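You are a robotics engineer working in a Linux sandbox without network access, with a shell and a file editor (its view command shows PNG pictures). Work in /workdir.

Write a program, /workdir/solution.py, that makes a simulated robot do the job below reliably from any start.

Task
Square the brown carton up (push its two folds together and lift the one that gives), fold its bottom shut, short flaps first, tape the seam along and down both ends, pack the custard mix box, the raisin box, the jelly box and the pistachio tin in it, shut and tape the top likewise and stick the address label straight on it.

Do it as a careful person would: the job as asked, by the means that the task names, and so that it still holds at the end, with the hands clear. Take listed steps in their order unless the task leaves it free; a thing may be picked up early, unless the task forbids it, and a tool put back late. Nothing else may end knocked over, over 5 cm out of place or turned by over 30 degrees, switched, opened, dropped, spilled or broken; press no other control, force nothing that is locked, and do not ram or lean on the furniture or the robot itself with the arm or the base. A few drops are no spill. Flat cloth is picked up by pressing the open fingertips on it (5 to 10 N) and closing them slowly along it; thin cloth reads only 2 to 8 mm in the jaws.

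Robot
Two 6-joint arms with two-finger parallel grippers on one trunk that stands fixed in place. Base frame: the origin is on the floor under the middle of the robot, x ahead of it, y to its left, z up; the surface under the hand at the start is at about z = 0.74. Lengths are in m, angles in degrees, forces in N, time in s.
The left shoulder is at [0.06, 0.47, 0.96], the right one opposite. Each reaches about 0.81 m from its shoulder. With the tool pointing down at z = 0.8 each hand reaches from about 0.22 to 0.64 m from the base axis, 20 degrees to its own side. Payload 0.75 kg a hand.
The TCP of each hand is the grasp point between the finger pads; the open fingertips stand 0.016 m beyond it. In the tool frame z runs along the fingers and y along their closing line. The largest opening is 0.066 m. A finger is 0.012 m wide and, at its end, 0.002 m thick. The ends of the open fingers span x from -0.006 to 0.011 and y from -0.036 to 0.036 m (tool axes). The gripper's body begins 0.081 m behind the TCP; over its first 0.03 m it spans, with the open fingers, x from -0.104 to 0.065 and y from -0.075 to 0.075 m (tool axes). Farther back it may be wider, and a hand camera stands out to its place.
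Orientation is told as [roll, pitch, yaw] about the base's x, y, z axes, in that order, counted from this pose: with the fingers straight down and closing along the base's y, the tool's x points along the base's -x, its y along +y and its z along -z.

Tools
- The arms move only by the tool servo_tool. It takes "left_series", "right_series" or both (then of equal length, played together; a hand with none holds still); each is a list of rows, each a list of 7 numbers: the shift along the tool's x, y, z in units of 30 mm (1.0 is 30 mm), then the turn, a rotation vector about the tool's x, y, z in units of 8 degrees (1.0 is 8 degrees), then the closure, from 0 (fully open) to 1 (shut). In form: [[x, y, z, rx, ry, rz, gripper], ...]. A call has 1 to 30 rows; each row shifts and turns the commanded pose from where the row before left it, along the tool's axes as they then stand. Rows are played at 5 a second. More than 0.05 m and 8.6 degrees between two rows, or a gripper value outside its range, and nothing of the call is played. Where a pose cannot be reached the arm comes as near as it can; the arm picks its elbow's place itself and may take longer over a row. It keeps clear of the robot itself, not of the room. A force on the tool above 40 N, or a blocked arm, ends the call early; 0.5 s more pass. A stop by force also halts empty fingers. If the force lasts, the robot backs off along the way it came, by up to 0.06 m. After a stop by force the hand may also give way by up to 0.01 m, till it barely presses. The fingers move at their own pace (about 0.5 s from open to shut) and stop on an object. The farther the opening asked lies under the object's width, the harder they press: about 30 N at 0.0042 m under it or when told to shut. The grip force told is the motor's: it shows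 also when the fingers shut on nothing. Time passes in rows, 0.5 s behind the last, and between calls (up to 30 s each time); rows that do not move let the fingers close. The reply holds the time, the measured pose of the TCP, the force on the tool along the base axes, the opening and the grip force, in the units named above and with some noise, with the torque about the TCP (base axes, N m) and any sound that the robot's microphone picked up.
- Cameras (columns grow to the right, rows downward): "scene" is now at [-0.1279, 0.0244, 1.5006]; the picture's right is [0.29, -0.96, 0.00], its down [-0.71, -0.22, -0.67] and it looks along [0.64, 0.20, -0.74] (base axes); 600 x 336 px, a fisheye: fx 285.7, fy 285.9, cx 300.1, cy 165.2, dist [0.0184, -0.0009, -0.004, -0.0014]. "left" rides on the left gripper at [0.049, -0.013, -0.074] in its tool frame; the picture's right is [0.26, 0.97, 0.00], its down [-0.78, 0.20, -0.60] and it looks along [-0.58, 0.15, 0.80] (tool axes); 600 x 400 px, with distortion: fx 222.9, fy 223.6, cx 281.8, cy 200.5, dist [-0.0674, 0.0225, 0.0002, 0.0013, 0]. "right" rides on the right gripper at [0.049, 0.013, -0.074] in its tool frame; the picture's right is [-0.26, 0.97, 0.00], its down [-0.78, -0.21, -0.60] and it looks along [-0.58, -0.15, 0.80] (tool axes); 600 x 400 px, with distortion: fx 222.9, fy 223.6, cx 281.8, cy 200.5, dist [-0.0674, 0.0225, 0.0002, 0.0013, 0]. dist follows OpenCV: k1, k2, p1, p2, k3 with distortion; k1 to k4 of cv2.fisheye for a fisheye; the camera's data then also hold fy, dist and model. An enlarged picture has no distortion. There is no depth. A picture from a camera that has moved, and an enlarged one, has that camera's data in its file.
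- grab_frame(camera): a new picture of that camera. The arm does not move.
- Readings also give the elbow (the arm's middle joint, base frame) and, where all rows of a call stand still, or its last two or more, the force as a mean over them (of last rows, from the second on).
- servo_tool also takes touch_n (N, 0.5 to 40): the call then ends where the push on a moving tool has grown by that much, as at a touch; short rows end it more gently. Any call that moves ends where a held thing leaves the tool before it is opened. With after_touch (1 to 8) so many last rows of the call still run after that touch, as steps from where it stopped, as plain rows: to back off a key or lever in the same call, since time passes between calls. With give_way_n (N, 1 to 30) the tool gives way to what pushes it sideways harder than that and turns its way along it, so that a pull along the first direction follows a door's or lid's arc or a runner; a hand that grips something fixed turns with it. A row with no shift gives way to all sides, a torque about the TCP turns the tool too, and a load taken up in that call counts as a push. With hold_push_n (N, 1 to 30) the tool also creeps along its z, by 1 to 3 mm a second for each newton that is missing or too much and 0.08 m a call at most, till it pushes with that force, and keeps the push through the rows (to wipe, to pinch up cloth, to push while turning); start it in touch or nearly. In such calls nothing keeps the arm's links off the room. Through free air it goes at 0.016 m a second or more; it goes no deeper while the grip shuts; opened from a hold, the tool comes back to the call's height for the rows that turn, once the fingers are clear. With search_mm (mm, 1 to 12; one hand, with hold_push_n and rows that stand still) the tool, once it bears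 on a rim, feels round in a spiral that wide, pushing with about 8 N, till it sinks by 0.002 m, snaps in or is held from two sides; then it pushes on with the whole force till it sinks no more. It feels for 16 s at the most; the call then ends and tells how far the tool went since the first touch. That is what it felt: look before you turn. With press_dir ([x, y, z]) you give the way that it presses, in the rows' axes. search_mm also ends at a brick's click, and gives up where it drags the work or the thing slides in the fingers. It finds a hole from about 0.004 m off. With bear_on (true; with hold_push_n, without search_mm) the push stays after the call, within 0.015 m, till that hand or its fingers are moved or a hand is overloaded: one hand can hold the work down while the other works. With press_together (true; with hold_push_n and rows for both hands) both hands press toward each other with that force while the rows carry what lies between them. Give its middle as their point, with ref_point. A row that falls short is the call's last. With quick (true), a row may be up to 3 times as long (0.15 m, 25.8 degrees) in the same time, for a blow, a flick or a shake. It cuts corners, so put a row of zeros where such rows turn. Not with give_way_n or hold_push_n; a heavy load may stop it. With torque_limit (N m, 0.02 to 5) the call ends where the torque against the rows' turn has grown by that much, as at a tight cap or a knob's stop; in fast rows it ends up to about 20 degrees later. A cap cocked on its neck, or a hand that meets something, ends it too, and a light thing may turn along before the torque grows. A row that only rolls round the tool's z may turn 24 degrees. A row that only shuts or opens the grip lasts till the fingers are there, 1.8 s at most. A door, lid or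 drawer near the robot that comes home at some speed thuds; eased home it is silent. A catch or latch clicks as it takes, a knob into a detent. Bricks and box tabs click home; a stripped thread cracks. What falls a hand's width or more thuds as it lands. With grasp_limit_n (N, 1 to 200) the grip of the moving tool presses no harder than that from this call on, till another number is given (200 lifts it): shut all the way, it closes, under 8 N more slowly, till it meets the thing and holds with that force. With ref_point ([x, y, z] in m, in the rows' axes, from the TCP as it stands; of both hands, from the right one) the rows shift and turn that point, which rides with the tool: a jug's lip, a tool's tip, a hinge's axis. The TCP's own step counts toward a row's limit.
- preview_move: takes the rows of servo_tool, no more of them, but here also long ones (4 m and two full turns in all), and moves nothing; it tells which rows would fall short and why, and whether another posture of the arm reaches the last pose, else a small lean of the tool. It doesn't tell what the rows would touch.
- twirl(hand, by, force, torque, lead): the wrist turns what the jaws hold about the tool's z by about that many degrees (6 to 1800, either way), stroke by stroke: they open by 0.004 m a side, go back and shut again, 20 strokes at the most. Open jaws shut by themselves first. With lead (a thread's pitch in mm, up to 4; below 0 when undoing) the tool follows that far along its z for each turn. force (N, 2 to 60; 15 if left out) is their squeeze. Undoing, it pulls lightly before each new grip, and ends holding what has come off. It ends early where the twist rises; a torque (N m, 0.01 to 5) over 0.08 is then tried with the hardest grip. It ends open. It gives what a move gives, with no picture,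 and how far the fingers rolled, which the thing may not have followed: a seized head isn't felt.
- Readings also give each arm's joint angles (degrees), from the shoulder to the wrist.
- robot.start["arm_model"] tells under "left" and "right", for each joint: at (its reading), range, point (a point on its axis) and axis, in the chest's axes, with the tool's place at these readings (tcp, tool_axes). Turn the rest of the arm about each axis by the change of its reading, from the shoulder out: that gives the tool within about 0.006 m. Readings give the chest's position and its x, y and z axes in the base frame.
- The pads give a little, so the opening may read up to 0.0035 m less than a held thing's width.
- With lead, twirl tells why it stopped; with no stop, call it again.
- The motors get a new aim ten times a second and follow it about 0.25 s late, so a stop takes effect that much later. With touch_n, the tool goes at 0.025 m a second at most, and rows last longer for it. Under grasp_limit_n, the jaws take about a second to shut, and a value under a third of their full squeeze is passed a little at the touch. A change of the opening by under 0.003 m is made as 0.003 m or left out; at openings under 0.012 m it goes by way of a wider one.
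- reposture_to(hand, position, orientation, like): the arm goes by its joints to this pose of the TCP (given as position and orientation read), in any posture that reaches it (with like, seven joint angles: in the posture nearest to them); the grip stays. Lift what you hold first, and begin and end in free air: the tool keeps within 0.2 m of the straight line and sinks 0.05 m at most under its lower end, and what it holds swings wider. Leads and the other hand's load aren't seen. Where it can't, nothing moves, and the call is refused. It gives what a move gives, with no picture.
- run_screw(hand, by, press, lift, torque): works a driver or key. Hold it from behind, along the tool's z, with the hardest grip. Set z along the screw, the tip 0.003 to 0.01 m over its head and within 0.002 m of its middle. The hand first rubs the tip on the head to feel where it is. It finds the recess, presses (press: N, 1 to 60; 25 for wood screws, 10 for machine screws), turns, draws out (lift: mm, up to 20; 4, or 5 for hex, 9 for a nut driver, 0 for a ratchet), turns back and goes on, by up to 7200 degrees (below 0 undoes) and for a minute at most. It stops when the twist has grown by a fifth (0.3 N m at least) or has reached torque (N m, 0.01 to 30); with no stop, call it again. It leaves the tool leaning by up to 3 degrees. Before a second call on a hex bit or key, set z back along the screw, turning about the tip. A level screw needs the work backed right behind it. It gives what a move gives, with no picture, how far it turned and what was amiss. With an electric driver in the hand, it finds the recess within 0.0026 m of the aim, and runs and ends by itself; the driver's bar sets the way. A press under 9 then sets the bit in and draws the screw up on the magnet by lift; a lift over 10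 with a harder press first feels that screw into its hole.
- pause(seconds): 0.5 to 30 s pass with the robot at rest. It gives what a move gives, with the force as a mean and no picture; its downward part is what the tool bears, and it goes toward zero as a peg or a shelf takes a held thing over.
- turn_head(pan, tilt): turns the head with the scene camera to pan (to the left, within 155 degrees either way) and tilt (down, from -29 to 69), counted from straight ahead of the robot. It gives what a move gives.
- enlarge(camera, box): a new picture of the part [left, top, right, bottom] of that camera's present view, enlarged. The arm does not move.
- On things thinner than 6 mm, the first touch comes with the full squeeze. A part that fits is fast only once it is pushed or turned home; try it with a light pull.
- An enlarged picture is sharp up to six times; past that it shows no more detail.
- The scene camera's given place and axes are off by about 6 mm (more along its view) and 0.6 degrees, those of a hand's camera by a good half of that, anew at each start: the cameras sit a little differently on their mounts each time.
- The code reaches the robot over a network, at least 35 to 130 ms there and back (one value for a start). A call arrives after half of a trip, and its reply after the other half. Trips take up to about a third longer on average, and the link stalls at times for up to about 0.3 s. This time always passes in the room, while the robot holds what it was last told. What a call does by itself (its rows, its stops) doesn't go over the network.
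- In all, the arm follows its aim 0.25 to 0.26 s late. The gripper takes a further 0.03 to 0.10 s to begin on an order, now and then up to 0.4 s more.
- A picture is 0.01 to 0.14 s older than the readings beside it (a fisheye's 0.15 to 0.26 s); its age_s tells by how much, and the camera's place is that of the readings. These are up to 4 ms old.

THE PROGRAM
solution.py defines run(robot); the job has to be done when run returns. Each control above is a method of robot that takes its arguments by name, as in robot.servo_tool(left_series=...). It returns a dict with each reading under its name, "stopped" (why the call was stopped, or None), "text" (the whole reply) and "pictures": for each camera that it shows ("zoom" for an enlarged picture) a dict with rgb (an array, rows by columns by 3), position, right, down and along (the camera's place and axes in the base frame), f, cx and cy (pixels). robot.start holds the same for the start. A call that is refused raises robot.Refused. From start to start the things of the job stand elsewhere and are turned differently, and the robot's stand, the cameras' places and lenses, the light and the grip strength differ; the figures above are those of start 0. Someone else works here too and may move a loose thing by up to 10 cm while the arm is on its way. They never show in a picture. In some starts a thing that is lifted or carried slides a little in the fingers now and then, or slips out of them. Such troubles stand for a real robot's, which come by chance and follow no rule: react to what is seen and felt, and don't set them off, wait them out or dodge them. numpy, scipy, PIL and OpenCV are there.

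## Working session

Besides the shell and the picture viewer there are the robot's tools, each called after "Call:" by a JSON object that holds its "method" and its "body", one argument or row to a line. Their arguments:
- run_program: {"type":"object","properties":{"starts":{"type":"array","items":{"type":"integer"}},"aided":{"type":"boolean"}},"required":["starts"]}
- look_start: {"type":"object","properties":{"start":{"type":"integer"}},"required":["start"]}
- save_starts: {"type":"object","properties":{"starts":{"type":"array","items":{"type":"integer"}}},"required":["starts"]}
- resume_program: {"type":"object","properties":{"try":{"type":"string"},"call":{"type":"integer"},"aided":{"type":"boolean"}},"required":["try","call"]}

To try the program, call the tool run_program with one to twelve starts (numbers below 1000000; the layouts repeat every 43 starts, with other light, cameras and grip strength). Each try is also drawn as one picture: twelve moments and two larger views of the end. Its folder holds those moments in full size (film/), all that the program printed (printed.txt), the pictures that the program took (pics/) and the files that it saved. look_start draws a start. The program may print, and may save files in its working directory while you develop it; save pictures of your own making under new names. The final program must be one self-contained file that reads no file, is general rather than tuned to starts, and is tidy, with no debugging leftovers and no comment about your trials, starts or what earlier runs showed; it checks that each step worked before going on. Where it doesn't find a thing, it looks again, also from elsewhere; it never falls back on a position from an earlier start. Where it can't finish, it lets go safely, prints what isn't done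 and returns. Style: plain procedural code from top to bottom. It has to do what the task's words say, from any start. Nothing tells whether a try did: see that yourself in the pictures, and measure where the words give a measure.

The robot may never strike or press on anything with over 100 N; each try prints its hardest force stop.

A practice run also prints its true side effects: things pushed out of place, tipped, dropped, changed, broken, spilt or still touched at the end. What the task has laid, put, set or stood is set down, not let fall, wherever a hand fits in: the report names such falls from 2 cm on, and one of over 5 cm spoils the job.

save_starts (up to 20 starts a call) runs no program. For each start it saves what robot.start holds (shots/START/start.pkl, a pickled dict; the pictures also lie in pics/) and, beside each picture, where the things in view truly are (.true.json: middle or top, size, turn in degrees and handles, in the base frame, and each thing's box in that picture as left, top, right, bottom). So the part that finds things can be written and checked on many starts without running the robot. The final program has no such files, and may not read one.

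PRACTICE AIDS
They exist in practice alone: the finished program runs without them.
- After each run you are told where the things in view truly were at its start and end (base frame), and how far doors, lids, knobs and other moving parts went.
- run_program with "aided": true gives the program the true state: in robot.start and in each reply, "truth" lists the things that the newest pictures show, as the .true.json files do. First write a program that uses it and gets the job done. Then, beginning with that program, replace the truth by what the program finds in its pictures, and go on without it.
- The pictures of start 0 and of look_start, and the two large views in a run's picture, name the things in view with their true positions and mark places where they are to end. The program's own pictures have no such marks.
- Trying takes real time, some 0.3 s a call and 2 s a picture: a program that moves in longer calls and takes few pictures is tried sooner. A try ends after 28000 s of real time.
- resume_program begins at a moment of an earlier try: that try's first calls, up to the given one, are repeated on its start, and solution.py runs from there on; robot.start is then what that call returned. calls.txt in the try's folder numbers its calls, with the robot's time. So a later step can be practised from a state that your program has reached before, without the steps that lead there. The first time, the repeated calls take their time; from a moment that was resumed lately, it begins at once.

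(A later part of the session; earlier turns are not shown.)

View /workdir/v/m.png

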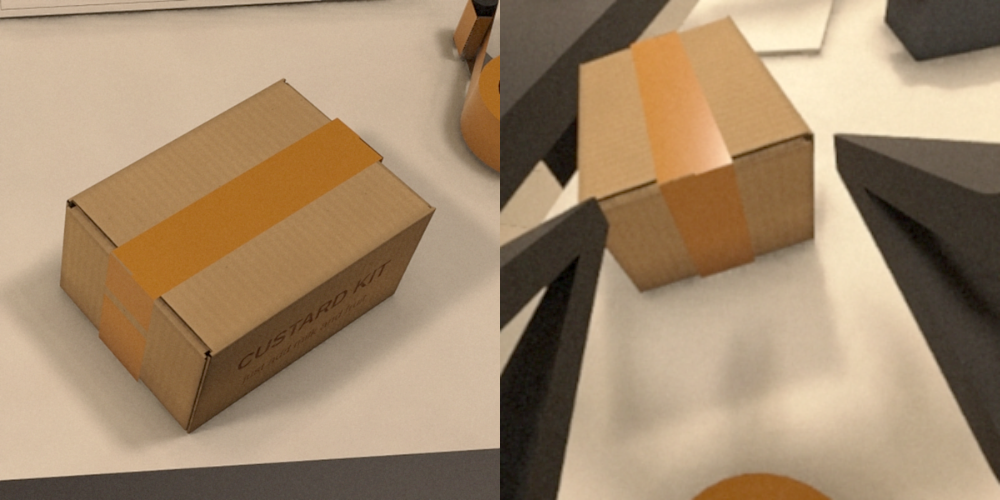

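```bash
cd /workdir && wc -l s/*.py && cat s/40_tape.py
```

```text
   423 s/10_base.py
   257 s/20_vision.py
   167 s/25_survey.py
    47 s/27_room.py
   461 s/30_carton.py
   266 s/40_tape.py
   170 s/50_pack.py
   117 s/60_label.py
   210 s/70_job.py
  2118 total
# ---------------------------------------------------------------- taping
# The gun's axes: x from the handle to the roller, z along the roll's axle.

ROLLER, GUN_GRIP = vec(0.1415, -0.0505, 0), vec(-0.04, -0.017, -0.019)
GUN_HAND, UPRIGHT_GUN = leaning(-X, 4, X), 9
GUN_WAY = vec(0.38, -0.47, TABLE + 0.3)
GUN_OUTLINE = np.array([(x, y, z) for x, y in ((0.15, -0.06), (0.08, 0.04), (0.03, 0.062), (-0.153, -0.03))
                        for z in (-0.029, 0.029)])


def held_gun(numbers):
    """The gun's middle and axes in the tool's axes, from how it has turned and slid in the fingers."""
    axes = GUN_HAND.T @ Rotation.from_rotvec(np.radians(numbers[:3])).as_matrix()
    return -axes @ (GUN_GRIP + numbers[3:]), axes


def gun_grip(place):
    middle, axes = vec(place[0], place[1], TABLE + 0.029), rot(Z, place[2])
    tips = middle + axes @ GUN_GRIP
    for skew in (0, 3, -3, 6, -6, 9, -9, 12, -12):
        hand = rot(Z, skew) @ axes @ GUN_HAND
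        postures = [solve('right', (tips + Z * up, hand)) for up in (0, 0.1, 0.2)]
        if all(allowed(q) and abs(q[5] - postures[0][5]) < 90 and abs(q[5]) < 167 for q in postures):
            return tips, hand
    raise RuntimeError('the tape gun lies out of reach')


def on_gun_way(tips, axes, up=0.0):
    """The pose half way between the gun's place and the carton, with the wrist rolled as at the gun's place."""
    return GUN_WAY + Z * up, rot(Z, -heading(tips - shoulder('right'))) @ axes


def take_gun():
    """Lifts the gun in a light grip, so that its nose sinks till the handle lies against the hand."""
    place = state['places']['tape gun'] if state['gun_home'] is None else find_thing('tape gun')
    arms['right']['grip'] = 0.0
    for _ in range(6):
        tips, axes = gun_grip(place)
        swing(right=(tips + Z * 0.11, axes), wait=3)
        near = sight('right', lying_gun, place, (0.01, 0.01, 5), 0.06, place[2] + np.arange(-30, 31, 6))
        if near is None:
            park('right')
            place = find_thing('tape gun', place)
            continue
        place, before = near, tips
        tips, axes = gun_grip(place)
        if np.linalg.norm(tips - before) > 0.02 or abs(solve('right', (tips, axes))[5] - arms['right']['joints'][5]) > 30:
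            continue
        move(right=(tips + Z * 0.05, axes), speed=0.015)
        settle('right')
        if lies_at([grab('right')], lying_gun(place)) and approach('right', (tips, axes)):
            jaws(right=1, grasp_limit_n=14)
            brief(f'gun {read_gap("right")} {state["reply"]["right_finger_force"]}')
            if 0.016 < read_gap('right') < 0.028:
                state['gun_home'] = place if state['gun_home'] is None else state['gun_home']
                hold_gun(vec(0, 47, 0, 0, 0, 0))
                move(right=(tips + Z * 0.02, axes), speed=0.005)
                move(right=(tips + Z * 0.155, axes), speed=0.015)
                jaws(right=1, grasp_limit_n=200)
                brief(f'gun {read_gap("right")} {state["reply"]["right_finger_force"]}')
                move(right=[(tips + Z * 0.2, axes), on_gun_way(tips, axes)], speed=0.02)
                return
            jaws(right=0)
        move(right=shifted('right', Z * 0.08), speed=0.015)
    raise RuntimeError('the tape gun cannot be picked up')


def hold_gun(numbers):
    middle, axes = held_gun(numbers)
    state['gun'] = numbers
    arms['right'].update(holds='tape gun', point=middle + axes @ ROLLER, load=middle + GUN_OUTLINE @ axes.T)


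def gun_in_hand(numbers, hub=False):
    (tips, hand), (middle, axes) = read_pose('right'), held_gun(numbers)
    return gun_shape(tips + hand @ middle, hand @ axes, hub)


def measure_gun(pictures, guesses, spread):
    """Notes how the gun sits in the fingers, from the guess that comes to fit the pictures best."""
    hold_gun(max((measure(pictures, gun_in_hand, guess, spread) for guess in guesses), key=lambda found: found[2])[0])
    for p in pictures: seen(p, gun_in_hand, state['gun'], 0, 0)


def gun_sits_well():
    """Follows with the hand's camera how the gun gives way in the fingers."""
    picture = dict(grab('right'), dark=-1)
    numbers, share, count = fit(lambda numbers: [(picture, gun_in_hand(numbers, hub)) for hub in (False, True)],
                                state['gun'], (2, 4, 4, 0.001, 0.0005, 0.001), (0.014, 0.008, 0.005, 0.003))
    brief('', state.update(share=share))
    hold_gun(numbers)
    return share > 0.45 and count > 40 and 28 < numbers[1] < 60 and 0.019 < read_gap('right') < 0.0262


def gun_at(box, u, z, lean):
    """The hand's pose with the roller over the seam and the handle leaning along it."""
    down = -Z * cos(lean) - box['along'] * sin(lean)
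    axle = np.cross(Z, box['along'])
    axes = np.column_stack([down, np.cross(axle, down), axle]) @ held_gun(state['gun'] * (0, 1, 0, 0, 0, 0))[1].T
    return in_reach('right', box_point(box, u, 0, z), axes, arms['right']['point'], 0.592)


def roller_place(box):
    """Where the roller is: along the seam, across it and over the rim."""
    tips, axes = read_pose('right')
    offset = tips + axes @ arms['right']['point'] - box_point(box, 0, 0, 0)
    return vec(offset @ box['along'], offset @ np.cross(box['along'], Z), offset[2])


def roll(box, u, z, lean, push=np.zeros(3), speed=0.006):
    """Leads the roller there and gives the sounds that were heard. What the arm misses by is made up for next time."""
    state['heard'] = ''
    tips, axes = gun_at(box, u, z, lean)
    move(right=(tips + state['steer'], axes), speed=speed, free=False, push={'right': push})
    miss = box_point(box, *roller_place(box)) - box_point(box, u, 0, z)
    miss = miss - push * (push @ miss) / max(push @ push, 1e-6)
    state['steer'] = np.clip(state['steer'] - 0.6 * miss, -0.015, 0.015)
    well = gun_sits_well()
    gun_note(f'{u:.3f} {z:.3f} L{lean:.0f} F{np.linalg.norm(push):.1f} {state["heard"]} {ints(roller_place(box)*1000)} g{read_gap("right")*1000:.1f} n={ints(state["gun"]*(1,1,1,1e3,1e3,1e3))} s={state["share"]:.1f} st={ints(box_axes(box)@state["steer"]*1000)}')
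    if not well:
        raise RuntimeError('the tape gun has slipped in the fingers')
    return state['heard']


def lay_along(box, *places):
    """Rolls over the top from place to place. Where no tape comes off the roll, it goes back and presses harder."""
    for start, end in zip(places, places[1:]):
        for force in (11, 15, 19):
            if force > 11 or abs(roller_place(box)[1]) > 0.006:
                for u in roller_place(box)[0], start:
                    roll(box, u, 0.024, UPRIGHT_GUN)
                roll(box, start, 0.016, UPRIGHT_GUN, -Z * force)
            if 'rip' in roll(box, end, 0.016, UPRIGHT_GUN, -Z * force):
                break
        else:
            raise RuntimeError('the tape does not stick to the seam')


def hold_corner(box):
    """The left hand makes way for the gun and presses on the far left corner instead."""
    way = rot(Z, -47) @ box['along']

    def corner(z, out=0.0):
        return box_point(box, 0.06, 0.06, z) + way * out, leaning(way, 62, way)

    back_off('left', 0.018)
    arms['left']['grip'] = 0.8
    move(left=[corner(0.03, 0.03), corner(0.015)], speed=0.015)
    move(left=corner(0.004), speed=0.005, free=False, push={'left': -Z * 12})


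def back_off(hand, distance):
    """Takes the load off the fingertips and draws them back."""
    move(**{hand: arms[hand]['aim']}, free=False)
    move(**{hand: shifted(hand, unit(Z * 0.5 - arms[hand]['aim'][1][:, 2]) * distance)}, speed=0.006, free=False)


def press_wall(box, end, z, lean, force):
    """Presses the roller on an end wall; less hard as the gun twists in the fingers, or it would come out of them."""
    force *= np.clip((10 - abs(state['gun'][2])) / 4, 0.4, 1)
    return roll(box, 0.122 * end, z, lean, -box['along'] * end * force, 0.004)


def hover(box, u, z, lean):
    """Brings the roller to that place beside the carton, and makes sure that it has got there."""
    for _ in range(4):
        roll(box, u, z, lean, speed=0.01)
        if np.linalg.norm(roller_place(box) - (u, 0, z)) < 0.004:
            return


def tape_right_end(box):
    """Lays the tape up the right wall, over the edge and along the top as far as the left hand allows."""
    along = box['along']
    swing(right=gun_at(box, -0.21, 0.03, -20), turn=8, wait=3)
    measure_gun([close_up(grab('scene'), gun_in_hand(state['gun'])), grab('right')],
                [state['gun'] + vec(0, more, 0, 0, 0, 0) for more in (-10, 0, 10)], (2, 8, 2, 0.006, 0.001, 0.004))
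    if not gun_sits_well():
        raise RuntimeError('the tape gun does not sit right in the hand')
    gun_note('hang')
    state['steer'] = np.zeros(3)
    for force in (5.5, 7, 8.5):
        move(right=gun_at(box, -0.15, -0.04, -55), speed=0.02)
        hover(box, -0.128, -0.04, -55)
        for z in (-0.038, -0.04, -0.032):
            press_wall(box, -1, z, -55, force)
        heard = ''.join(press_wall(box, -1, z, -55, force) for z in (-0.022, -0.012, -0.003))
        roll(box, -0.126, 0.004, -50)
        roll(box, -0.118, 0.024, -25, speed=0.01)
        hover(box, -0.1, 0.025, UPRIGHT_GUN)
        heard += roll(box, -0.1, 0.016, UPRIGHT_GUN, -Z * 11)
        if 'rip' in heard and 'snap' not in heard:
            return lay_along(box, -0.1, -0.065, -0.03)
        move(right=[gun_at(box, -0.1, 0.035, 0), gun_at(box, -0.16, 0.03, -25)], speed=0.015)
    raise RuntimeError('the tape does not stick to the right end')


def tape_left_end(box):
    """Lays the tape along the rest of the top, over the edge and down the left wall, and cuts it there."""
    lay_along(box, -0.03, 0.005, 0.04, 0.075)
    for force in (5.5, 7, 8.5):
        roll(box, 0.098, 0.016, UPRIGHT_GUN, -Z * 11)
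        roll(box, 0.1, 0.024, UPRIGHT_GUN)
        roll(box, 0.122, 0.018, 45, speed=0.01)
        hover(box, 0.129, -0.002, 69)
        heard = ''.join(press_wall(box, 1, z, 69, force) for z in (-0.002, -0.004, -0.013, -0.022, -0.031, -0.04))
        if 'rip' in heard and 'snap' not in heard:
            break
        move(right=[gun_at(box, 0.145, -0.04, 69), gun_at(box, 0.14, 0.03, 45)], speed=0.015)
        hover(box, 0.07, 0.026, UPRIGHT_GUN)
        roll(box, 0.07, 0.016, UPRIGHT_GUN, -Z * 11)
    else:
        raise RuntimeError('the tape does not stick to the left end')
    for lean in (56, 46, 41, 36, 31, 26):
        if press_wall(box, 1, -0.041, lean, force).endswith('snap'):
            break
    else:
        raise RuntimeError('the tape is not cut')
    move(right=gun_at(box, 0.145, -0.04, 42), speed=0.006, free=False)
    move(right=[gun_at(box, 0.16, 0.04, 25), gun_at(box, 0.1, 0.1, 0), gun_at(box, -0.2, 0.1, -10)], speed=0.02)


def put_gun_back():
    """Sets the gun's nose on the table and lowers the handle; if it has slipped, the head sees first how it hangs."""
    tips, axes = gun_grip(state['gun_home'])
    forward = unit(axes[:, 0] * vec(1, 1, 0))
    nose = vec(*(tips + forward * 0.19)[:2], TABLE)

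    def lowered(angle, up=0.0):
        arm = tips + forward * state['gun'][3] - nose
        return in_reach('right', nose + rot(np.cross(Z, forward), angle) @ arm + Z * up, axes, reach=0.6)

    swing(right=on_gun_way(tips, axes, 0.05), turn=8, wait=3)
    if not gun_sits_well():
        measure_gun([enlarge(grab('scene'), GUN_WAY, 0.2)],
                    [vec(0, turn, 0, slide, 0, 0) for turn in range(25, 96, 10) for slide in np.arange(0.01, -0.1, -0.015)],
                    (5, 6, 8, 0.008, 0.002, 0.005))
    gun_note(f'lay down n={ints(state["gun"]*(1,1,1,1e3,1e3,1e3))} s={state["share"]:.1f}')
    steepest = min(state['gun'][1] + 4, 85)
    move(right=lowered(steepest, 0.035))
    move(right=[lowered(angle) for angle in np.linspace(steepest, 0, 8)], speed=0.01, free=False)
    release('right')
    state['places']['tape gun'], state['gun_home'] = state['gun_home'], None
    move(right=shifted('right', Z * 0.13))


def covered(picture, points, across):
    """Whether tape, which is deeper in colour than the card beside it, lies on both sides of these points."""
    beside, on = (np.array([sample(picture['saturation'], project(picture, points + across * v)) for v in (-far, far)])
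                  for far in (0.055, 0.006))
    print('  tape', np.round(np.nanmedian(beside), 2), np.round(on.min(0), 1))
    return (on > 1.18 * np.nanmedian(beside)).mean() > 0.85


def is_taped(box):
    """Looks along the seam and at the left end with the head, and at the right end with the right hand."""
    across = np.cross(box['along'], Z)
    seam = np.linspace(box_point(box, -0.1, 0, SHUT), box_point(box, 0.1, 0, SHUT), 14)
    left, right = (np.linspace(box_point(box, u, 0, -0.004), box_point(box, u, 0, -0.028), 5) for u in (0.108, -0.108))
    picture = close_up(grab('scene'), box['shape'])
    arms['right']['grip'] = 0.0
    view = looking_at('right', right[-1] - Z * 0.05, unit(Z * 1.3 - box['along']), 0.3, box['along'])
    swing(right=in_reach('right', *view), wait=3)
    seen_from_right = grab('right')
    park('right')
    return covered(picture, seam, across) & covered(picture, left, across) & covered(seen_from_right, right, across)
```

```bash
cd /workdir && cat s/10_base.py
```

```text
import cv2
import numpy as np
from scipy import ndimage, optimize
from scipy.spatial.transform import Rotation

X, Y, Z = np.eye(3)
HANDS = ('left', 'right')
SIDE = {'left': 1, 'right': -1}
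TABLE = 0.74

state = {}
arms = {}


# ---------------------------------------------------------------- geometry

def vec(*values):
    return np.array(values, float)


def unit(v):
    return v / np.linalg.norm(v)


def sin(degrees):
    return np.sin(np.radians(degrees))


def cos(degrees):
    return np.cos(np.radians(degrees))


def rot(axis, degrees):
    return Rotation.from_rotvec(unit(axis) * np.radians(degrees)).as_matrix()


def rotvec(matrix):
    return np.degrees(Rotation.from_matrix(matrix).as_rotvec())


def heading(v):
    return np.degrees(np.arctan2(v[1], v[0]))


def wrap(degrees, period=360):
    return (degrees + period / 2) % period - period / 2


def tool_axes(z, x):
    """Tool axes with the fingers along z and the camera's side towards x."""
    z = unit(z)
    x = unit(x - z * (z @ x))
    return np.column_stack([x, np.cross(z, x), z])


# ---------------------------------------------------------------- arm model
# A pose is (place of the fingertips, tool axes).

DOWN = np.diag([-1.0, 1.0, -1.0])
UPPER_ARM, FOREARM, HAND, TIP = 0.3059, 0.3, 0.2157, 0.016
JOINT_LOW = vec(-172, -102, 5, -172, -103, -172)
JOINT_HIGH = vec(172, 68, 175, 172, 124, 172)
JOINT_LAG = vec(0.1, 0.66, 0.37, 0.2, 0.22, 0.15)
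JOINT_STIFFNESS = vec(68, 240, 220, 55, 70, 10)
OUTLINE = np.array([(x, side * y, z) for side in (-1, 1) for x, y, z in (
    (0, 0.036, 0), (0.066, 0.025, -0.086), (0.066, 0.025, -0.116), (0, 0.08, -0.097), (0, 0.08, -0.141),
    (-0.106, 0.025, -0.097), (-0.106, 0.025, -0.166), (0.03, 0.03, -0.25), (-0.03, 0.03, -0.25))])


def shoulder(hand):
    return vec(0.06, 0.47 * SIDE[hand], 0.96)


def joint_signs(hand):
    return vec(-SIDE[hand], 1, 1, -SIDE[hand], 1, -SIDE[hand])


def chain(hand, joints):
    """Pose, joint axes and points on those axes at these joint angles."""
    q = joints * joint_signs(hand)
    waist = rot(Z, q[0])
    elbow = shoulder(hand) + waist @ rot(Y, q[1] + 11.31) @ Z * UPPER_ARM
    forearm = waist @ rot(Y, q[1] + q[2] - 90)
    wrist = elbow + forearm @ X * FOREARM
    bent = forearm @ rot(X, q[3]) @ rot(Y, q[4])
    axes = np.array([Z, waist @ Y, waist @ Y, forearm @ X, bent @ Y, bent @ X])
    points = np.array([shoulder(hand), shoulder(hand), elbow, wrist, wrist, wrist])
    pose = (wrist + bent @ X * HAND, bent @ rot(X, q[5]) @ rot(Y, -90) @ DOWN)
    return pose, axes * joint_signs(hand)[:, None], points


def flip(joints):
    """The same pose with the wrist bent the other way."""
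    return joints * vec(1, 1, 1, 1, -1, 1) + vec(0, 0, 0, 180, 0, 180)


def solve(hand, pose, near=None):
    """Joint angles for a pose: nearest to `near`, else with the wrist bent down."""
    wrist = pose[0] - HAND * pose[1][:, 2] - shoulder(hand)
    out, far = np.hypot(wrist[0], wrist[1]), np.linalg.norm(wrist)
    if far > UPPER_ARM + FOREARM - 0.004:
        return None
    lean = np.arctan2(out, wrist[2]) - np.arccos(
        (UPPER_ARM ** 2 + far ** 2 - FOREARM ** 2) / (2 * UPPER_ARM * far))
    pitch = np.degrees(np.arctan2(UPPER_ARM * np.cos(lean) - wrist[2], out - UPPER_ARM * np.sin(lean)))
    lift = np.degrees(lean) - 11.31
    rest = (rot(Z, heading(wrist)) @ rot(Y, pitch)).T @ pose[1] @ DOWN @ rot(Y, 90)
    roll, bend, twist = Rotation.from_matrix(rest).as_euler('XYX', degrees=True)
    q = vec(heading(wrist), lift, pitch + 90 - lift, roll, bend, twist) * joint_signs(hand)
    if near is None:
        return q
    return min((near + wrap(c - near) for c in (q, flip(q))), key=lambda c: np.abs(c - near).sum())


def allowed(joints):
    return joints is not None and (joints > JOINT_LOW).all() and (joints < JOINT_HIGH).all()


def in_reach(hand, point, axes, held=np.zeros(3), reach=0.582):
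    """The pose that brings the fingertips, or a held point, there; the hand leans towards its shoulder as far as that takes."""
    back, arm = shoulder(hand) - point, held + Z * HAND
    for lean in range(46):
        leant = rot(np.cross(back, axes @ arm), lean) @ axes
        if np.linalg.norm(back + leant @ arm) < reach:
            break
    return point - leant @ held, leant


# ---------------------------------------------------------------- moving

def note(reply):
    state.update(reply=reply, heard=state['heard'] + reply.get('heard', ''))
    return reply


def told_joints(hand):
    return np.delete(state['reply'][hand + '_joint angles'], 2)


def told_pose(hand):
    axes = Rotation.from_euler('xyz', state['reply'][hand + '_orientation'], degrees=True).as_matrix() @ DOWN
    return vec(*state['reply'][hand + '_position']) + axes[:, 2] * TIP, axes


def corrected(hand, pose, joints, offset):
    """Where a pose that rides on the hand truly is, when the joints stand off their readings by `offset`."""
    (told, told_axes), (true, true_axes) = chain(hand, joints)[0], chain(hand, joints + offset)[0]
    turn = true_axes @ told_axes.T
    return true + turn @ (pose[0] - told), turn @ pose[1]


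def read_joints(hand):
    return told_joints(hand) + arms[hand]['offset']


def read_pose(hand):
    return corrected(hand, told_pose(hand), told_joints(hand), arms[hand]['offset'])


def read_gap(hand):
    return state['reply'][hand + '_finger_gap']


def aim_at_reading(hand):
    arms[hand].update(aim=read_pose(hand), joints=read_joints(hand), way=np.zeros(6), push=np.zeros(3))


def rest_at_reading(hand):
    """After a stop, the robot counts its rows from the measured pose."""
    aim_at_reading(hand)
    arms[hand]['sent'] = told_pose(hand)


def wake_up(robot):
    state.update(robot=robot, heard='', heap=(np.zeros(3), 0, 0), guesses=[], gun_home=None, label=None, board=None, tried_folds=False,
                 dropped=set(), on_side=set(), stacks={-1: 0, 1: 0},
                 mounts={camera: np.zeros(6) for camera in HANDS + ('scene',)})
    note(robot.start)
    for hand in HANDS:
        arms[hand] = {'grip': 0.0, 'sag': vec(0, -0.3, 0.05, 0, -0.14, 0), 'push': np.zeros(3),
                      'point': np.zeros(3), 'load': np.zeros((1, 3)), 'offset': np.zeros(6), 'holds': None}
        rest_at_reading(hand)


def step_count(a, b, speed, turn):
    steps = max(np.linalg.norm(b[0] - a[0]) / speed, np.linalg.norm(rotvec(a[1].T @ b[1])) / turn)
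    return max(1, int(np.ceil(steps - 1e-6)))


def between(a, b, share):
    turn = Rotation.from_rotvec(np.radians(rotvec(a[1].T @ b[1])) * share).as_matrix()
    return a[0] + (b[0] - a[0]) * share, a[1] @ turn


def row_between(a, b, grip):
    shift = (b[0] - b[1][:, 2] * TIP) - (a[0] - a[1][:, 2] * TIP)
    return [float(v) for v in (*(a[1].T @ shift / 0.03), *(rotvec(a[1].T @ b[1]) / 8), grip)]


def commands(hand, path, push):
    """Poses that lead the soft, sticking joints along the path while the tip pushes."""
    arm = arms[hand]
    joints, way, poses = arm['joints'], arm['way'].copy(), []
    mark = read_joints(hand) if not arm['push'].any() and not push.any() else joints
    for count, pose in enumerate(path, 1):
        joints = solve(hand, pose, joints)
        if not allowed(joints):
            raise RuntimeError(f'the {hand} hand cannot reach {np.round(pose[0], 3)}')
        moving = np.abs(joints - mark) > 0.15
        way, mark = np.where(moving, np.sign(joints - mark), way), np.where(moving, joints, mark)
        _, axes, points = chain(hand, joints)
        force = arm['push'] + (push - arm['push']) * count / len(path)
        give = np.degrees(np.cross(axes, pose[0] + pose[1] @ arm['point'] - points) @ force / JOINT_STIFFNESS)
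        poses.append(chain(hand, joints - arm['offset'] + way * JOINT_LAG + arm['sag'] + give)[0])
    return poses, joints, way


def play(paths, free=True, push=None, **options):
    """Plays one pose a row, and tells whether it got through untouched. In free air the lag is learned as sag."""
    push = {hand: (push or {}).get(hand, np.zeros(3)) for hand in paths}
    plans = {hand: commands(hand, paths[hand], push[hand]) for hand in paths}
    sent = {hand: [arms[hand]['sent']] for hand in paths}
    for stage in zip(*(plans[hand][0] for hand in paths)):
        steps = max(step_count(sent[hand][-1], goal, 0.046, 8.4) for hand, goal in zip(paths, stage))
        for hand, goal in zip(paths, stage):
            sent[hand] += [between(sent[hand][-1], goal, k / steps) for k in range(1, steps + 1)]
    for first in range(0, len(sent[hand]) - 1, 30):
        poses = {hand: sent[hand][first:first + 31] for hand in paths}
        series = {hand + '_series': [row_between(a, b, arms[hand]['grip']) for a, b in zip(part, part[1:])]
                  for hand, part in poses.items()}
        stopped = note(state['robot'].servo_tool(**series, **options))['stopped']
        if not stopped and any('out of reach' in key for key in state['reply']):
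            rest = skip_ahead(paths, push)
            return not rest[hand] or play(rest, free, push, **options)
        for hand, part in poses.items():
            arms[hand]['sent'] = part[-1]
            if stopped:
                rest_at_reading(hand)
            if stopped and "on the row's line" in stopped:
                way = unit(part[-1][0] - part[0][0])
                arms[hand]['sent'] = (part[0][0] + way * (way @ (told_pose(hand)[0] - part[0][0])), part[-1][1])
                return False
        if stopped:
            raise RuntimeError(f'a move was {stopped}')
    for hand in paths:
        arm = arms[hand]
        arm.update(aim=paths[hand][-1], joints=plans[hand][1], way=plans[hand][2], push=push[hand])
        lag = arm['joints'] - read_joints(hand)
        if free and not push[hand].any() and np.abs(lag).max() < 6:
            arm['sag'] = arm['sag'] + 0.8 * np.clip(lag, -2.5, 2.5)
    return True


def skip_ahead(paths, push):
    """Takes the arms by their joints past a row that a straight wrist has not followed. Gives the rest of the paths."""
    misses = sum(np.array([step_count(read_pose(hand), pose, 0.003, 0.7) for pose in paths[hand]]) for hand in paths)
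    done = misses.argmin() + 3
    for hand in paths:
        reposture(hand, commands(hand, paths[hand][:done], push[hand])[1])
    return {hand: paths[hand][done:] for hand in paths}


def as_lists(left, right):
    goals = {hand: goal for hand, goal in zip(HANDS, (left, right)) if goal is not None}
    goals = {hand: goal if isinstance(goal, list) else [goal] for hand, goal in goals.items()}
    longest = max(len(goal) for goal in goals.values())
    return {hand: goal + goal[-1:] * (longest - len(goal)) for hand, goal in goals.items()}


def move(left=None, right=None, speed=0.03, turn=7, wait=1, **options):
    """Straight lines through the given poses; speed and turn are per row."""
    goals = as_lists(left, right)
    paths = {hand: [arms[hand]['aim']] for hand in goals}
    for stage in zip(*goals.values()):
        steps = max(step_count(paths[hand][-1], goal, speed, turn) for hand, goal in zip(goals, stage))
        for hand, goal in zip(goals, stage):
            start = paths[hand][-1]
            paths[hand] += [between(start, goal, k / steps) for k in range(1, steps + 1)]
    return play({hand: path[1:] + path[-1:] * wait for hand, path in paths.items()}, **options)


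def approach(hand, pose):
    """Goes there gently, and tells whether it got through untouched. Joints that turn round feel like a touch at first."""
    start = arms[hand]['aim']
    move(**{hand: between(start, pose, min(0.5, 0.01 / np.linalg.norm(pose[0] - start[0])))}, speed=0.006, wait=0)
    return move(**{hand: pose}, speed=0.006, touch_n=9)


def clears(hand, joints):
    """Whether the hand and its load pass over the things on the table."""
    place, axes = chain(hand, joints)[0]
    points = place + np.vstack([OUTLINE, arms[hand]['load']]) @ axes.T
    middle, radius, top = state['heap']
    near = np.linalg.norm((points - middle)[:, :2], axis=1) < radius
    return (points[:, 2] > TABLE + np.where(near, max(top + 0.025, 0.11), 0.11)).all()


def swing(left=None, right=None, turn=7, wait=1, flipped=(), **options):
    """Even joint motion to the given poses: up, over the things on the table and down."""
    goals = {hand: goal for hand, goal in zip(HANDS, (left, right)) if goal is not None}
    ends, paths = {}, {}
    for hand, goal in goals.items():
        end = solve(hand, goal)
        ends[hand] = wrap(flip(end)) if hand in flipped and end is not None else end
        if not allowed(ends[hand]):
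            raise RuntimeError(f'the {hand} hand cannot reach {np.round(goal[0], 3)}')
    steps = max(max(step_count(arms[hand]['aim'], goal, 0.03, turn),
                    int(np.abs(ends[hand] - arms[hand]['joints']).max() / turn) + 1) for hand, goal in goals.items())
    lift = vec(0, -1.5, 0, 0, 0, 0)
    for hand in goals:
        line = np.linspace(arms[hand]['joints'], ends[hand], steps + 1)
        need = np.array([next((k for k in range(30) if clears(hand, q + lift * k) or not allowed(q + lift * (k + 1))), 30)
                         for q in line])
        need = (need[None] - np.abs(np.arange(steps + 1)[None] - np.arange(steps + 1)[:, None])).max(1)
        route = [line[0] + lift * k for k in range(2, need[0], 2)] + list(line + need[:, None] * lift)
        paths[hand] = [chain(hand, q)[0] for q in route + [line[-1] + lift * k for k in range(need[-1] - 1, -1, -2)]]
        paths[hand].append(goals[hand])
    longest = max(len(path) for path in paths.values()) + wait - 1
    play({hand: path + path[-1:] * (longest - len(path)) for hand, path in paths.items()}, **options)
    for hand in goals:
        if np.abs(read_joints(hand) - ends[hand]).max() > 45:
            reposture(hand, ends[hand])


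def reposture(hand, joints):
    told = joints - arms[hand]['offset']
    place, axes = chain(hand, told)[0]
    note(state['robot'].reposture_to(
        hand=hand, position=(place - axes[:, 2] * TIP).tolist(), like=np.insert(told, 2, 0).tolist(),
        orientation=Rotation.from_matrix(axes @ DOWN).as_euler('xyz', degrees=True).tolist()))
    arms[hand].update(aim=chain(hand, joints)[0], sent=(place, axes), joints=joints, way=np.zeros(6))


def shifted(hand, shift):
    return in_reach(hand, arms[hand]['aim'][0] + shift, arms[hand]['aim'][1], reach=0.596)


def settle(*hands):
    """Takes out what is left of the lag, in free air."""
    for _ in range(2):
        late = [h for h in hands if np.linalg.norm(read_pose(h)[0] - arms[h]['aim'][0]) > 0.002]
        if late:
            move(**{hand: arms[hand]['aim'] for hand in late})


def jaws(left=None, right=None, **options):
    """Sets the closure, 0 open to 1 shut, and leaves the arms as they are."""
    series = {}
    for hand, closure in zip(HANDS, (left, right)):
        if closure is not None:
            arms[hand]['grip'] = float(closure)
            series[hand + '_series'] = [[0.0] * 6 + [float(closure)]]
    if note(state['robot'].servo_tool(**series, **options))['stopped']:
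        for name in series:
            rest_at_reading(name.split('_')[0])


def release(hand, closure=0):
    jaws(**{hand: closure})
    arms[hand].update(holds=None, point=np.zeros(3), load=np.zeros((1, 3)))


def pause(seconds):
    note(state['robot'].pause(seconds=seconds))


# ---------------------------------------------------------------- cameras

def turn_head(pan, tilt):
    note(state['robot'].turn_head(pan=float(pan), tilt=float(tilt)))


def placed(picture, mount, offset=None):
    """The picture with its camera where it truly is; a mount is a shift and a turn in the camera's own axes."""
    pose = picture['told']
    if picture['camera'] in HANDS:
        pose = corrected(picture['camera'], pose, picture['joints'], offset)
    frame = pose[1] @ picture['frame']
    axes = frame @ Rotation.from_rotvec(np.radians(mount[3:])).as_matrix() @ frame.T @ pose[1]
    return dict(picture, position=pose[0] + frame @ mount[:3], right=axes[:, 0], down=axes[:, 1], along=axes[:, 2])


def received(picture, camera, whole=None):
    axes = np.column_stack([picture['right'], picture['down'], picture['along']])
    axes = Rotation.from_matrix(axes).as_matrix()
    picture = dict(picture, camera=camera, told=(vec(*picture['position']), axes),
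                   frame=np.eye(3) if whole is None else axes.T @ whole['told'][1],
                   joints=told_joints(camera) if camera in HANDS else None)
    picture = placed(picture, state['mounts'][camera], arms[camera]['offset'] if camera in HANDS else None)
    return develop(picture, None if whole is None else whole['white'])


def grab(camera):
    return received(state['robot'].grab_frame(camera=camera)['pictures'][camera], camera)


def project(picture, points):
    offset = np.asarray(points) - picture['position']
    x, y, z = offset @ picture['right'], offset @ picture['down'], offset @ picture['along']
    k = picture.get('dist')
    if picture.get('model') == 'fisheye':
        radius = np.hypot(x, y) + 1e-12
        angle = np.arctan2(radius, z)
        scale = angle * np.polyval([k[3], k[2], k[1], k[0], 1], angle ** 2) / radius
        a, b = x * scale, y * scale
    else:
        a, b = x / np.maximum(z, 1e-3), y / np.maximum(z, 1e-3)
        if picture.get('model') == 'radial':
            r2 = np.minimum(a * a + b * b, 6)
            scale = np.polyval([k[4], k[1], k[0], 1], r2)
            a, b = (a * scale + 2 * k[2] * a * b + k[3] * (r2 + 2 * a * a),
                    b * scale + k[2] * (r2 + 2 * b * b) + 2 * k[3] * a * b)
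    return np.stack([picture['cx'] + picture['f'] * a, picture['cy'] + picture.get('fy', picture['f']) * b], -1)


def enlarge(picture, point, radius):
    """A sharper picture of what lies within that radius of a point."""
    height, width = picture['rgb'].shape[:2]
    half = np.clip(radius * picture['f'] / np.linalg.norm(point - picture['position']), 20, height / 2 - 1)
    u, v = np.clip(project(picture, point), half, (width - half, height - half))
    box = [int(u - half), int(v - half), int(u + half), int(v + half)]
    zoom = state['robot'].enlarge(camera=picture['camera'], box=box)['pictures']['zoom']
    return received(zoom, picture['camera'], picture)
```

```bash
cd /workdir && cat s/70_job.py s/50_pack.py
```

```text
# ---------------------------------------------------------------- the job

BENCH, TIPPING = vec(0.375, -0.21, 122), vec(0.295, -0.17, 94)
AJAR = (80, 80, 72, 72)


def bring_to(goal):
    """Finds the carton and, unless it stands there, takes it to the goal."""
    for _ in range(4):
        box = find_again()
        if not box['lying'] and (np.abs(wrap(box['place'] - goal)) < (0.018, 0.018, 6)).all():
            brief('stands ' + fl(box))
            return box
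        expect(goal, box['rim'], box['flaps'])
        if box['open']:
            stand_up(box, goal)
        else:
            slide(box, goal)
        park(*HANDS)
    raise RuntimeError('the carton cannot be brought into place')


def find_tube(near):
    """Place of the carton and the angle by which it has risen."""
    spread, headings = (0.01, 0.01, 5, 10), near[2] + TURNS
    guess = max((match('scene', flat_shape, vec(*near[:3], angle), spread, 0.15, headings) for angle in range(2, 100, 18)),
                key=lambda found: found[1])[0]
    return find('carton', flat_shape, guess, spread, least=0.55)


def open_carton():
    place = find_tube(state['places']['carton']) if state['tried_folds'] else vec(0, 0, 0, 0)
    if place[3] < 8:
        place = lay_ready()
    state['places']['carton'], state['tried_folds'] = place[:3], True
    middle, along = frame_at(place)
    if len(place) == 3 or place[3] < 78:
        square_up(place)
        park(*HANDS)
        middle = middle - along * fold_travel(place)
    rim = middle + along * 0.075 - np.cross(along, Z) * WALL / 2
    if abs(find_carton((vec(*rim[:2], heading(along)), BOTTOM_UP, (0, 0, 0, 0), True))['shear']) > 14:
        raise RuntimeError('the carton has not stayed square')
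    brief('lying ' + fl('bottom'))


def shut_and_tape():
    box = bring_to(BENCH)
    if box['open']:
        fold_short_flaps(box)
        expect(box['place'], box['rim'], (55, 55, 0, 0))
        expect(box['place'], box['rim'], AJAR)
        fold_long_flaps(box)
    else:
        arms['right']['grip'] = 0.0
        swing(right=over_seam(box, FLAP + 0.005), wait=3)
    take_over_seam(box)
    park('right')
    box = find_carton((box['place'], box['rim'], (), False))
    expect(box['place'], box['rim'], AJAR)
    take_gun()
    tape_right_end(box)
    hold_corner(box)
    tape_left_end(box)
    put_gun_back()
    back_off('left', 0.05)
    release('left')
    park(*HANDS)
    if not is_taped(find_carton((box['place'], box['rim'], (), False))):
        raise RuntimeError('the tape leaves part of the seam bare')
    brief('sealed ' + fl(state['box']))


def turn_over():
    if not find_again()['lying']:
        box = bring_to(off_edge(TIPPING))
        rim = box['centre'] + np.cross(box['along'], Z) * 0.105
        expect(vec(*rim[:2], box['place'][2]), UPRIGHT, lying=True)
        tip_over(box)
        park(*HANDS)
        if not find_again()['lying']:
            raise RuntimeError('the carton has not tipped over')
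    brief('tipped ' + fl('top'))


def make_ready_for_packing():
    box = bring_to(BENCH)
    spread_flaps(box)
    park(*HANDS)
    if find_carton((box['place'], UPRIGHT, (-5, 0, -20, -27), False))['flaps'][2:].max() > -8:
        raise RuntimeError('the long flaps do not stay open')


def fetch_label():
    """Takes the label, with the carton drawn nearer where the feeder stands behind it."""
    place = find('label', label_shape, vec(0.53, 0.05, 0), reach=0.35)
    end, along = frame_at(place)
    bring_to(BENCH if (end - along * 0.12)[1] > -0.03 else off_edge(TIPPING))
    take_label(place)


def label_carton():
    hand, skew = state['label']
    if arms[hand]['holds']:
        stick_label(find_again(), hand, skew)
    check_label(find_again())
    print(lab())


def put_board_back():
    if state['board'] is None:
        return
    home = state['board'][0]
    bring_to(vec(0.34, max(home[1] - 0.228, -0.29), 94))
    for _ in range(4):
        place = state['board'][1] = find_board(state['board'][1], 0.05)
        if place[1] < home[1] + 0.03:
            return
        state['board'][1] = shove('left', place, BOARD_SIZE, place[1] - home[1] - 0.01)
    raise RuntimeError('the board does not go back to its place')


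def let_go(hand):
    """Sets down what the hand holds, but for the label, or notes where it was lost, and draws the hand back."""
    aim_at_reading(hand)
    holds, (x, y, z) = arms[hand]['holds'], arms[hand]['aim'][0]
    if holds in (*GOODS, 'tape gun'):
        jaws(**{hand: 1})
    if holds == 'label':
        move(**{hand: shifted(hand, Z * 0.05)}, speed=0.01)
    elif holds == 'tape gun' and read_gap(hand) > 0.012:
        move(right=shifted(hand, Z * max(0.01, GUN_WAY[2] + 0.05 - z)), speed=0.015)
        put_gun_back()
    elif holds in GOODS:
        move(**{hand: shifted(hand, Z * max(0.01, TABLE + (0.24 if y < -0.08 else 0.1) - z))}, speed=0.015)
        if read_gap(hand) > 0.012:
            hand_over(hand, holds)
        else:
            release(hand)
            state['goods'][holds] = vec(x, y, 0, TABLE)
            state['dropped'].add(holds)
    else:
        release(hand, min(arms[hand]['grip'], 0.65))
        back_off(hand, 0.03)
        move(**{hand: shifted(hand, Z * 0.02)})


def attempt(name, step, *details):
    """Does a step, and tells whether it got through without trouble."""
    try:
        step(*details)
        return True
    except (RuntimeError, state['robot'].Refused) as trouble:
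        print(f'TROUBLE [{CALL[0]}] {name}: {trouble}', where())
        return False


def put_down_here(hand):
    """Lowers what the hand still holds till it meets something, and lets go of it."""
    aim_at_reading(hand)
    approach(hand, shifted(hand, Z * (TABLE + 0.015 - arms[hand]['aim'][0][2])))
    place, holds = read_pose(hand)[0], arms[hand]['holds']
    release(hand)
    if holds in GOODS:
        state['goods'][holds] = vec(*place[:2], 0, TABLE)
        state['dropped'].add(holds)
    move(**{hand: shifted(hand, Z * 0.06)}, speed=0.015)


def recover():
    """Frees both hands and moves them aside; tells whether that worked."""
    for hand in HANDS[::-1]:
        if not any(attempt(f'draw the {hand} hand back', let_go, hand) for _ in range(3)) and arms[hand]['holds']:
            attempt(f'empty the {hand} hand', put_down_here, hand)
    if any(arms[hand]['holds'] not in (None, 'label') for hand in HANDS):
        return False
    if any(attempt('move the arms aside', park, *HANDS) for _ in range(2)):
        for hand in HANDS:
            attempt(f'steady the {hand} arm', reposture, hand, arms[hand]['joints'])
    return True


def achieve(name, step, *details):
    """Does a step, and begins it anew where it goes wrong."""
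    for _ in range(6):
        if attempt(name, step, *details):
            return True
        if not recover():
            break
    return False


STEPS = [('find the things', survey), ('make room', make_room), ('square the carton up', open_carton),
         ('shut and tape the bottom', shut_and_tape), ('turn the carton over', turn_over),
         ('stand the carton open', make_ready_for_packing), *[('pack the ' + name, pack, name) for name in GOODS],
         ('shut and tape the top', shut_and_tape), ('take the label', fetch_label), ('stick the label on', label_carton),
         ('leave the board in its place', put_board_back)]


def run(robot):
    wake_up(robot)
    for number, step in enumerate(STEPS):
        if not achieve(*step):
            for hand in HANDS:
                if arms[hand]['holds']:
                    attempt(f'empty the {hand} hand', put_down_here, hand)
            attempt('move the arms aside', park, *HANDS)
            print('Not done:', '; '.join(name for name, *_ in STEPS[number:]))
            return
    print('Done: the carton is packed, taped and labelled.')
# ---------------------------------------------------------------- packing

HANDOVER = vec(0.29, -0.035, 0, TABLE)
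FLOOR = TABLE + 0.008


def hits_carton(pose):
    """Whether a hand in this pose would be in the way of the open carton's walls or flaps."""
    box = state['box']
    points = pose[0] + np.vstack([OUTLINE, OUTLINE * (0.5, 0.5, 1)]) @ pose[1].T - box_point(box, 0, 0, 0)
    u, v, z = np.abs(points @ box['along']), np.abs(points @ np.cross(box['along'], Z)), points[:, 2]
    return ((u < 0.118) & (v < 0.078 + 0.45 * np.maximum(z, 0)) & (z < FLAP + 0.005)).any()


def roomiest(hand, poses):
    """Of several poses, one beside the carton that leaves the joints most room."""
    def room(pose):
        joints = solve(hand, pose)
        if not allowed(joints):
            return -999
        return min((joints - JOINT_LOW).min(), (JOINT_HIGH - joints).min(), 40) - abs(joints[5]) / 100 - 50 * hits_carton(pose)
    return max(poses, key=room)


def goods_grip(name, numbers, side, lean):
    """The hand over a thing at (x, y, heading, foot), with its camera towards that side."""
    return frame_at(numbers, numbers[3] + goods_size(name)[2] - 0.016)[0], leaning(-side, lean, side)


def draw_clear(name, numbers):
    """Draws a thing away from the carton with a fingertip on its top, and gives where it should be then."""
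    def tips(numbers, up=0.0):
        return in_reach('left', frame_at(numbers, top + up)[0], leaning(way, 42, way))

    way, top = rot(Z, -20) @ state['box']['along'], numbers[3] + goods_size(name)[2]
    goal = np.append(off_edge(HANDOVER)[:2], numbers[2:])
    park('right')
    arms['left']['grip'] = 1.0
    swing(left=tips(goal, 0.12))
    move(left=tips(numbers, 0.02), speed=0.015)
    for stage in (numbers, goal):
        move(left=tips(stage), speed=0.006, free=False, push={'left': -Z * 5})
        brief('drag ' + str(TR[name]['centre']))
    move(left=tips(goal, 0.08), speed=0.015)
    park('left')
    return goal


def take_goods(hand, name, numbers, lean):
    """Looks, picks the thing up and lifts it a little."""
    def shape_at(numbers):
        return goods_shape(name, numbers, numbers[3])

    def grip(numbers):
        along = frame_at(numbers)[1]
        sides = (X, -X, Y, -Y)[:2 if lean else 4] if 'tin' in name else (along, -along)
        return roomiest(hand, [goods_grip(name, numbers, side, lean) for side in sides])

    def look_again(numbers):
        state['goods'][name] = find(name, shape_at, numbers, (0.01, 0.01, 5, 0.0001), headings=headings)
        return state['goods'][name]

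    spread, headings = (0.01, 0.01, 5, 0.005), range(0, 180, 10)
    for _ in range(7):
        place, axes = grip(numbers)
        if hits_carton((place, axes)):
            numbers = look_again(draw_clear(name, numbers))
            continue
        arms[hand]['grip'] = 0.0
        swing(**{hand: (place + Z * 0.07, axes)}, wait=3)
        near = sight(hand, shape_at, numbers, spread, 0.06, headings)
        if near is None:
            park(hand)
            numbers = look_again(numbers)
            continue
        numbers, before = near, place
        place, axes = grip(numbers)
        turned = np.linalg.norm(rotvec(axes.T @ arms[hand]['aim'][1]))
        if np.linalg.norm(place - before) > 0.02 or turned > 25 or hits_carton((place, axes)):
            continue
        move(**{hand: (place + Z * 0.028, axes)}, speed=0.015)
        settle(hand)
        if lies_at([grab(hand)], shape_at(numbers)) and approach(hand, (place, axes)):
            jaws(**{hand: 1}, grasp_limit_n=10)
            brief(f'take {name} {read_gap(hand)}')
            place, axes = read_pose(hand)
            held = (shape_at(numbers)[0][1] - place) @ axes
            if abs(read_gap(hand) - goods_size(name)[1]) < 0.006:
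                arms[hand].update(holds=name, load=held)
                move(**{hand: shifted(hand, Z * 0.03)}, speed=0.01)
                return
            release(hand)
        move(**{hand: shifted(hand, Z * 0.07)}, speed=0.015)
    raise RuntimeError(f'the {name} cannot be picked up')


def set_down(hand, pose, height):
    """Lowers what the hand holds from that height till it stands, lets go and rises again."""
    place, axes = pose
    swing(**{hand: (place + Z * height, axes)})
    settle(hand)
    brief(f'over {read_gap(hand)}')
    for _ in range(2):
        if approach(hand, (place + Z * 0.012, axes)):
            move(**{hand: (place - Z * 0.001, axes)}, speed=0.004, free=False)
            break
        brief('touched')
        if read_pose(hand)[0][2] < place[2] + 0.025:
            move(**{hand: shifted(hand, -Z * 0.008)}, speed=0.004, free=False)
            break
    else:
        raise RuntimeError(f"the {arms[hand]['holds']} has not come down in its place")
    brief('down')
    release(hand)
    move(**{hand: (place + Z * height, axes)}, speed=0.015)


def hand_over(hand, name):
    """Sets the thing down where both hands reach it."""
    place, lean = off_edge(HANDOVER), 10 * (hand == 'right')
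    set_down(hand, roomiest(hand, [goods_grip(name, place, side, lean) for side in (X, -X)]), 0.06)
    state['goods'][name] = place
    park(hand)


def is_packed(box, name, foot):
    """Looks into the carton with the right hand."""
    arms['right']['grip'] = 0.0
    swing(right=looking_at('right', box_point(box, 0, 0, -0.05), Z, 0.3, -box['along']), wait=3)
    score, place = search(grab('right'), lambda place: goods_shape(name, place, FLOOR + foot), box['centre'], 0.09, range(0, 180, 15))[0]
    print('packed?', name, round(score, 2), place)
    park('right')
    return score > 0.3


def find_dropped(name):
    """Seeks a thing that has slipped out of the fingers; it may have landed on its side."""
    def shape_at(numbers):
        return goods_shape(name, numbers, numbers[3])

    def fits(on_side):
        state['on_side'] = on_side
        return match('scene', shape_at, state['goods'][name], spread, 0.2, headings)[1] + 0.1 * (name not in on_side)

    spread, headings = (0.01, 0.01, 5, 0.0001), range(0, 180, 10)
    if 'tin' not in name:
        state['on_side'] = max(state['on_side'] - {name}, state['on_side'] | {name}, key=fits)
    state['goods'][name] = find(name, shape_at, state['goods'][name], spread, 0.2, headings)


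def pack(name):
    """Puts the thing into that end of the carton which is less full."""
    box = bring_to(BENCH)
    end = min(state['stacks'], key=state['stacks'].get)
    foot = state['stacks'][end]
    if name not in state['dropped'] or not is_packed(box, name, foot):
        if name in state['dropped']:
            find_dropped(name)
            state['dropped'].remove(name)
        if state['goods'][name][1] > off_edge(HANDOVER)[1] + 0.035:
            take_goods('left', name, state['goods'][name], 0)
            hand_over('left', name)
        take_goods('right', name, state['goods'][name], 10)
        inside = vec(*box_point(box, 0.046 * end, 0, 0)[:2], 0, FLOOR + foot)
        set_down('right', goods_grip(name, inside, box['along'] * end, 10), 0.21 - foot)
        if not is_packed(box, name, foot):
            state['dropped'].add(name)
            raise RuntimeError(f'the {name} is not seen in the carton')
    state['stacks'][end] += goods_size(name)[2]
    print(inbox(name))
```

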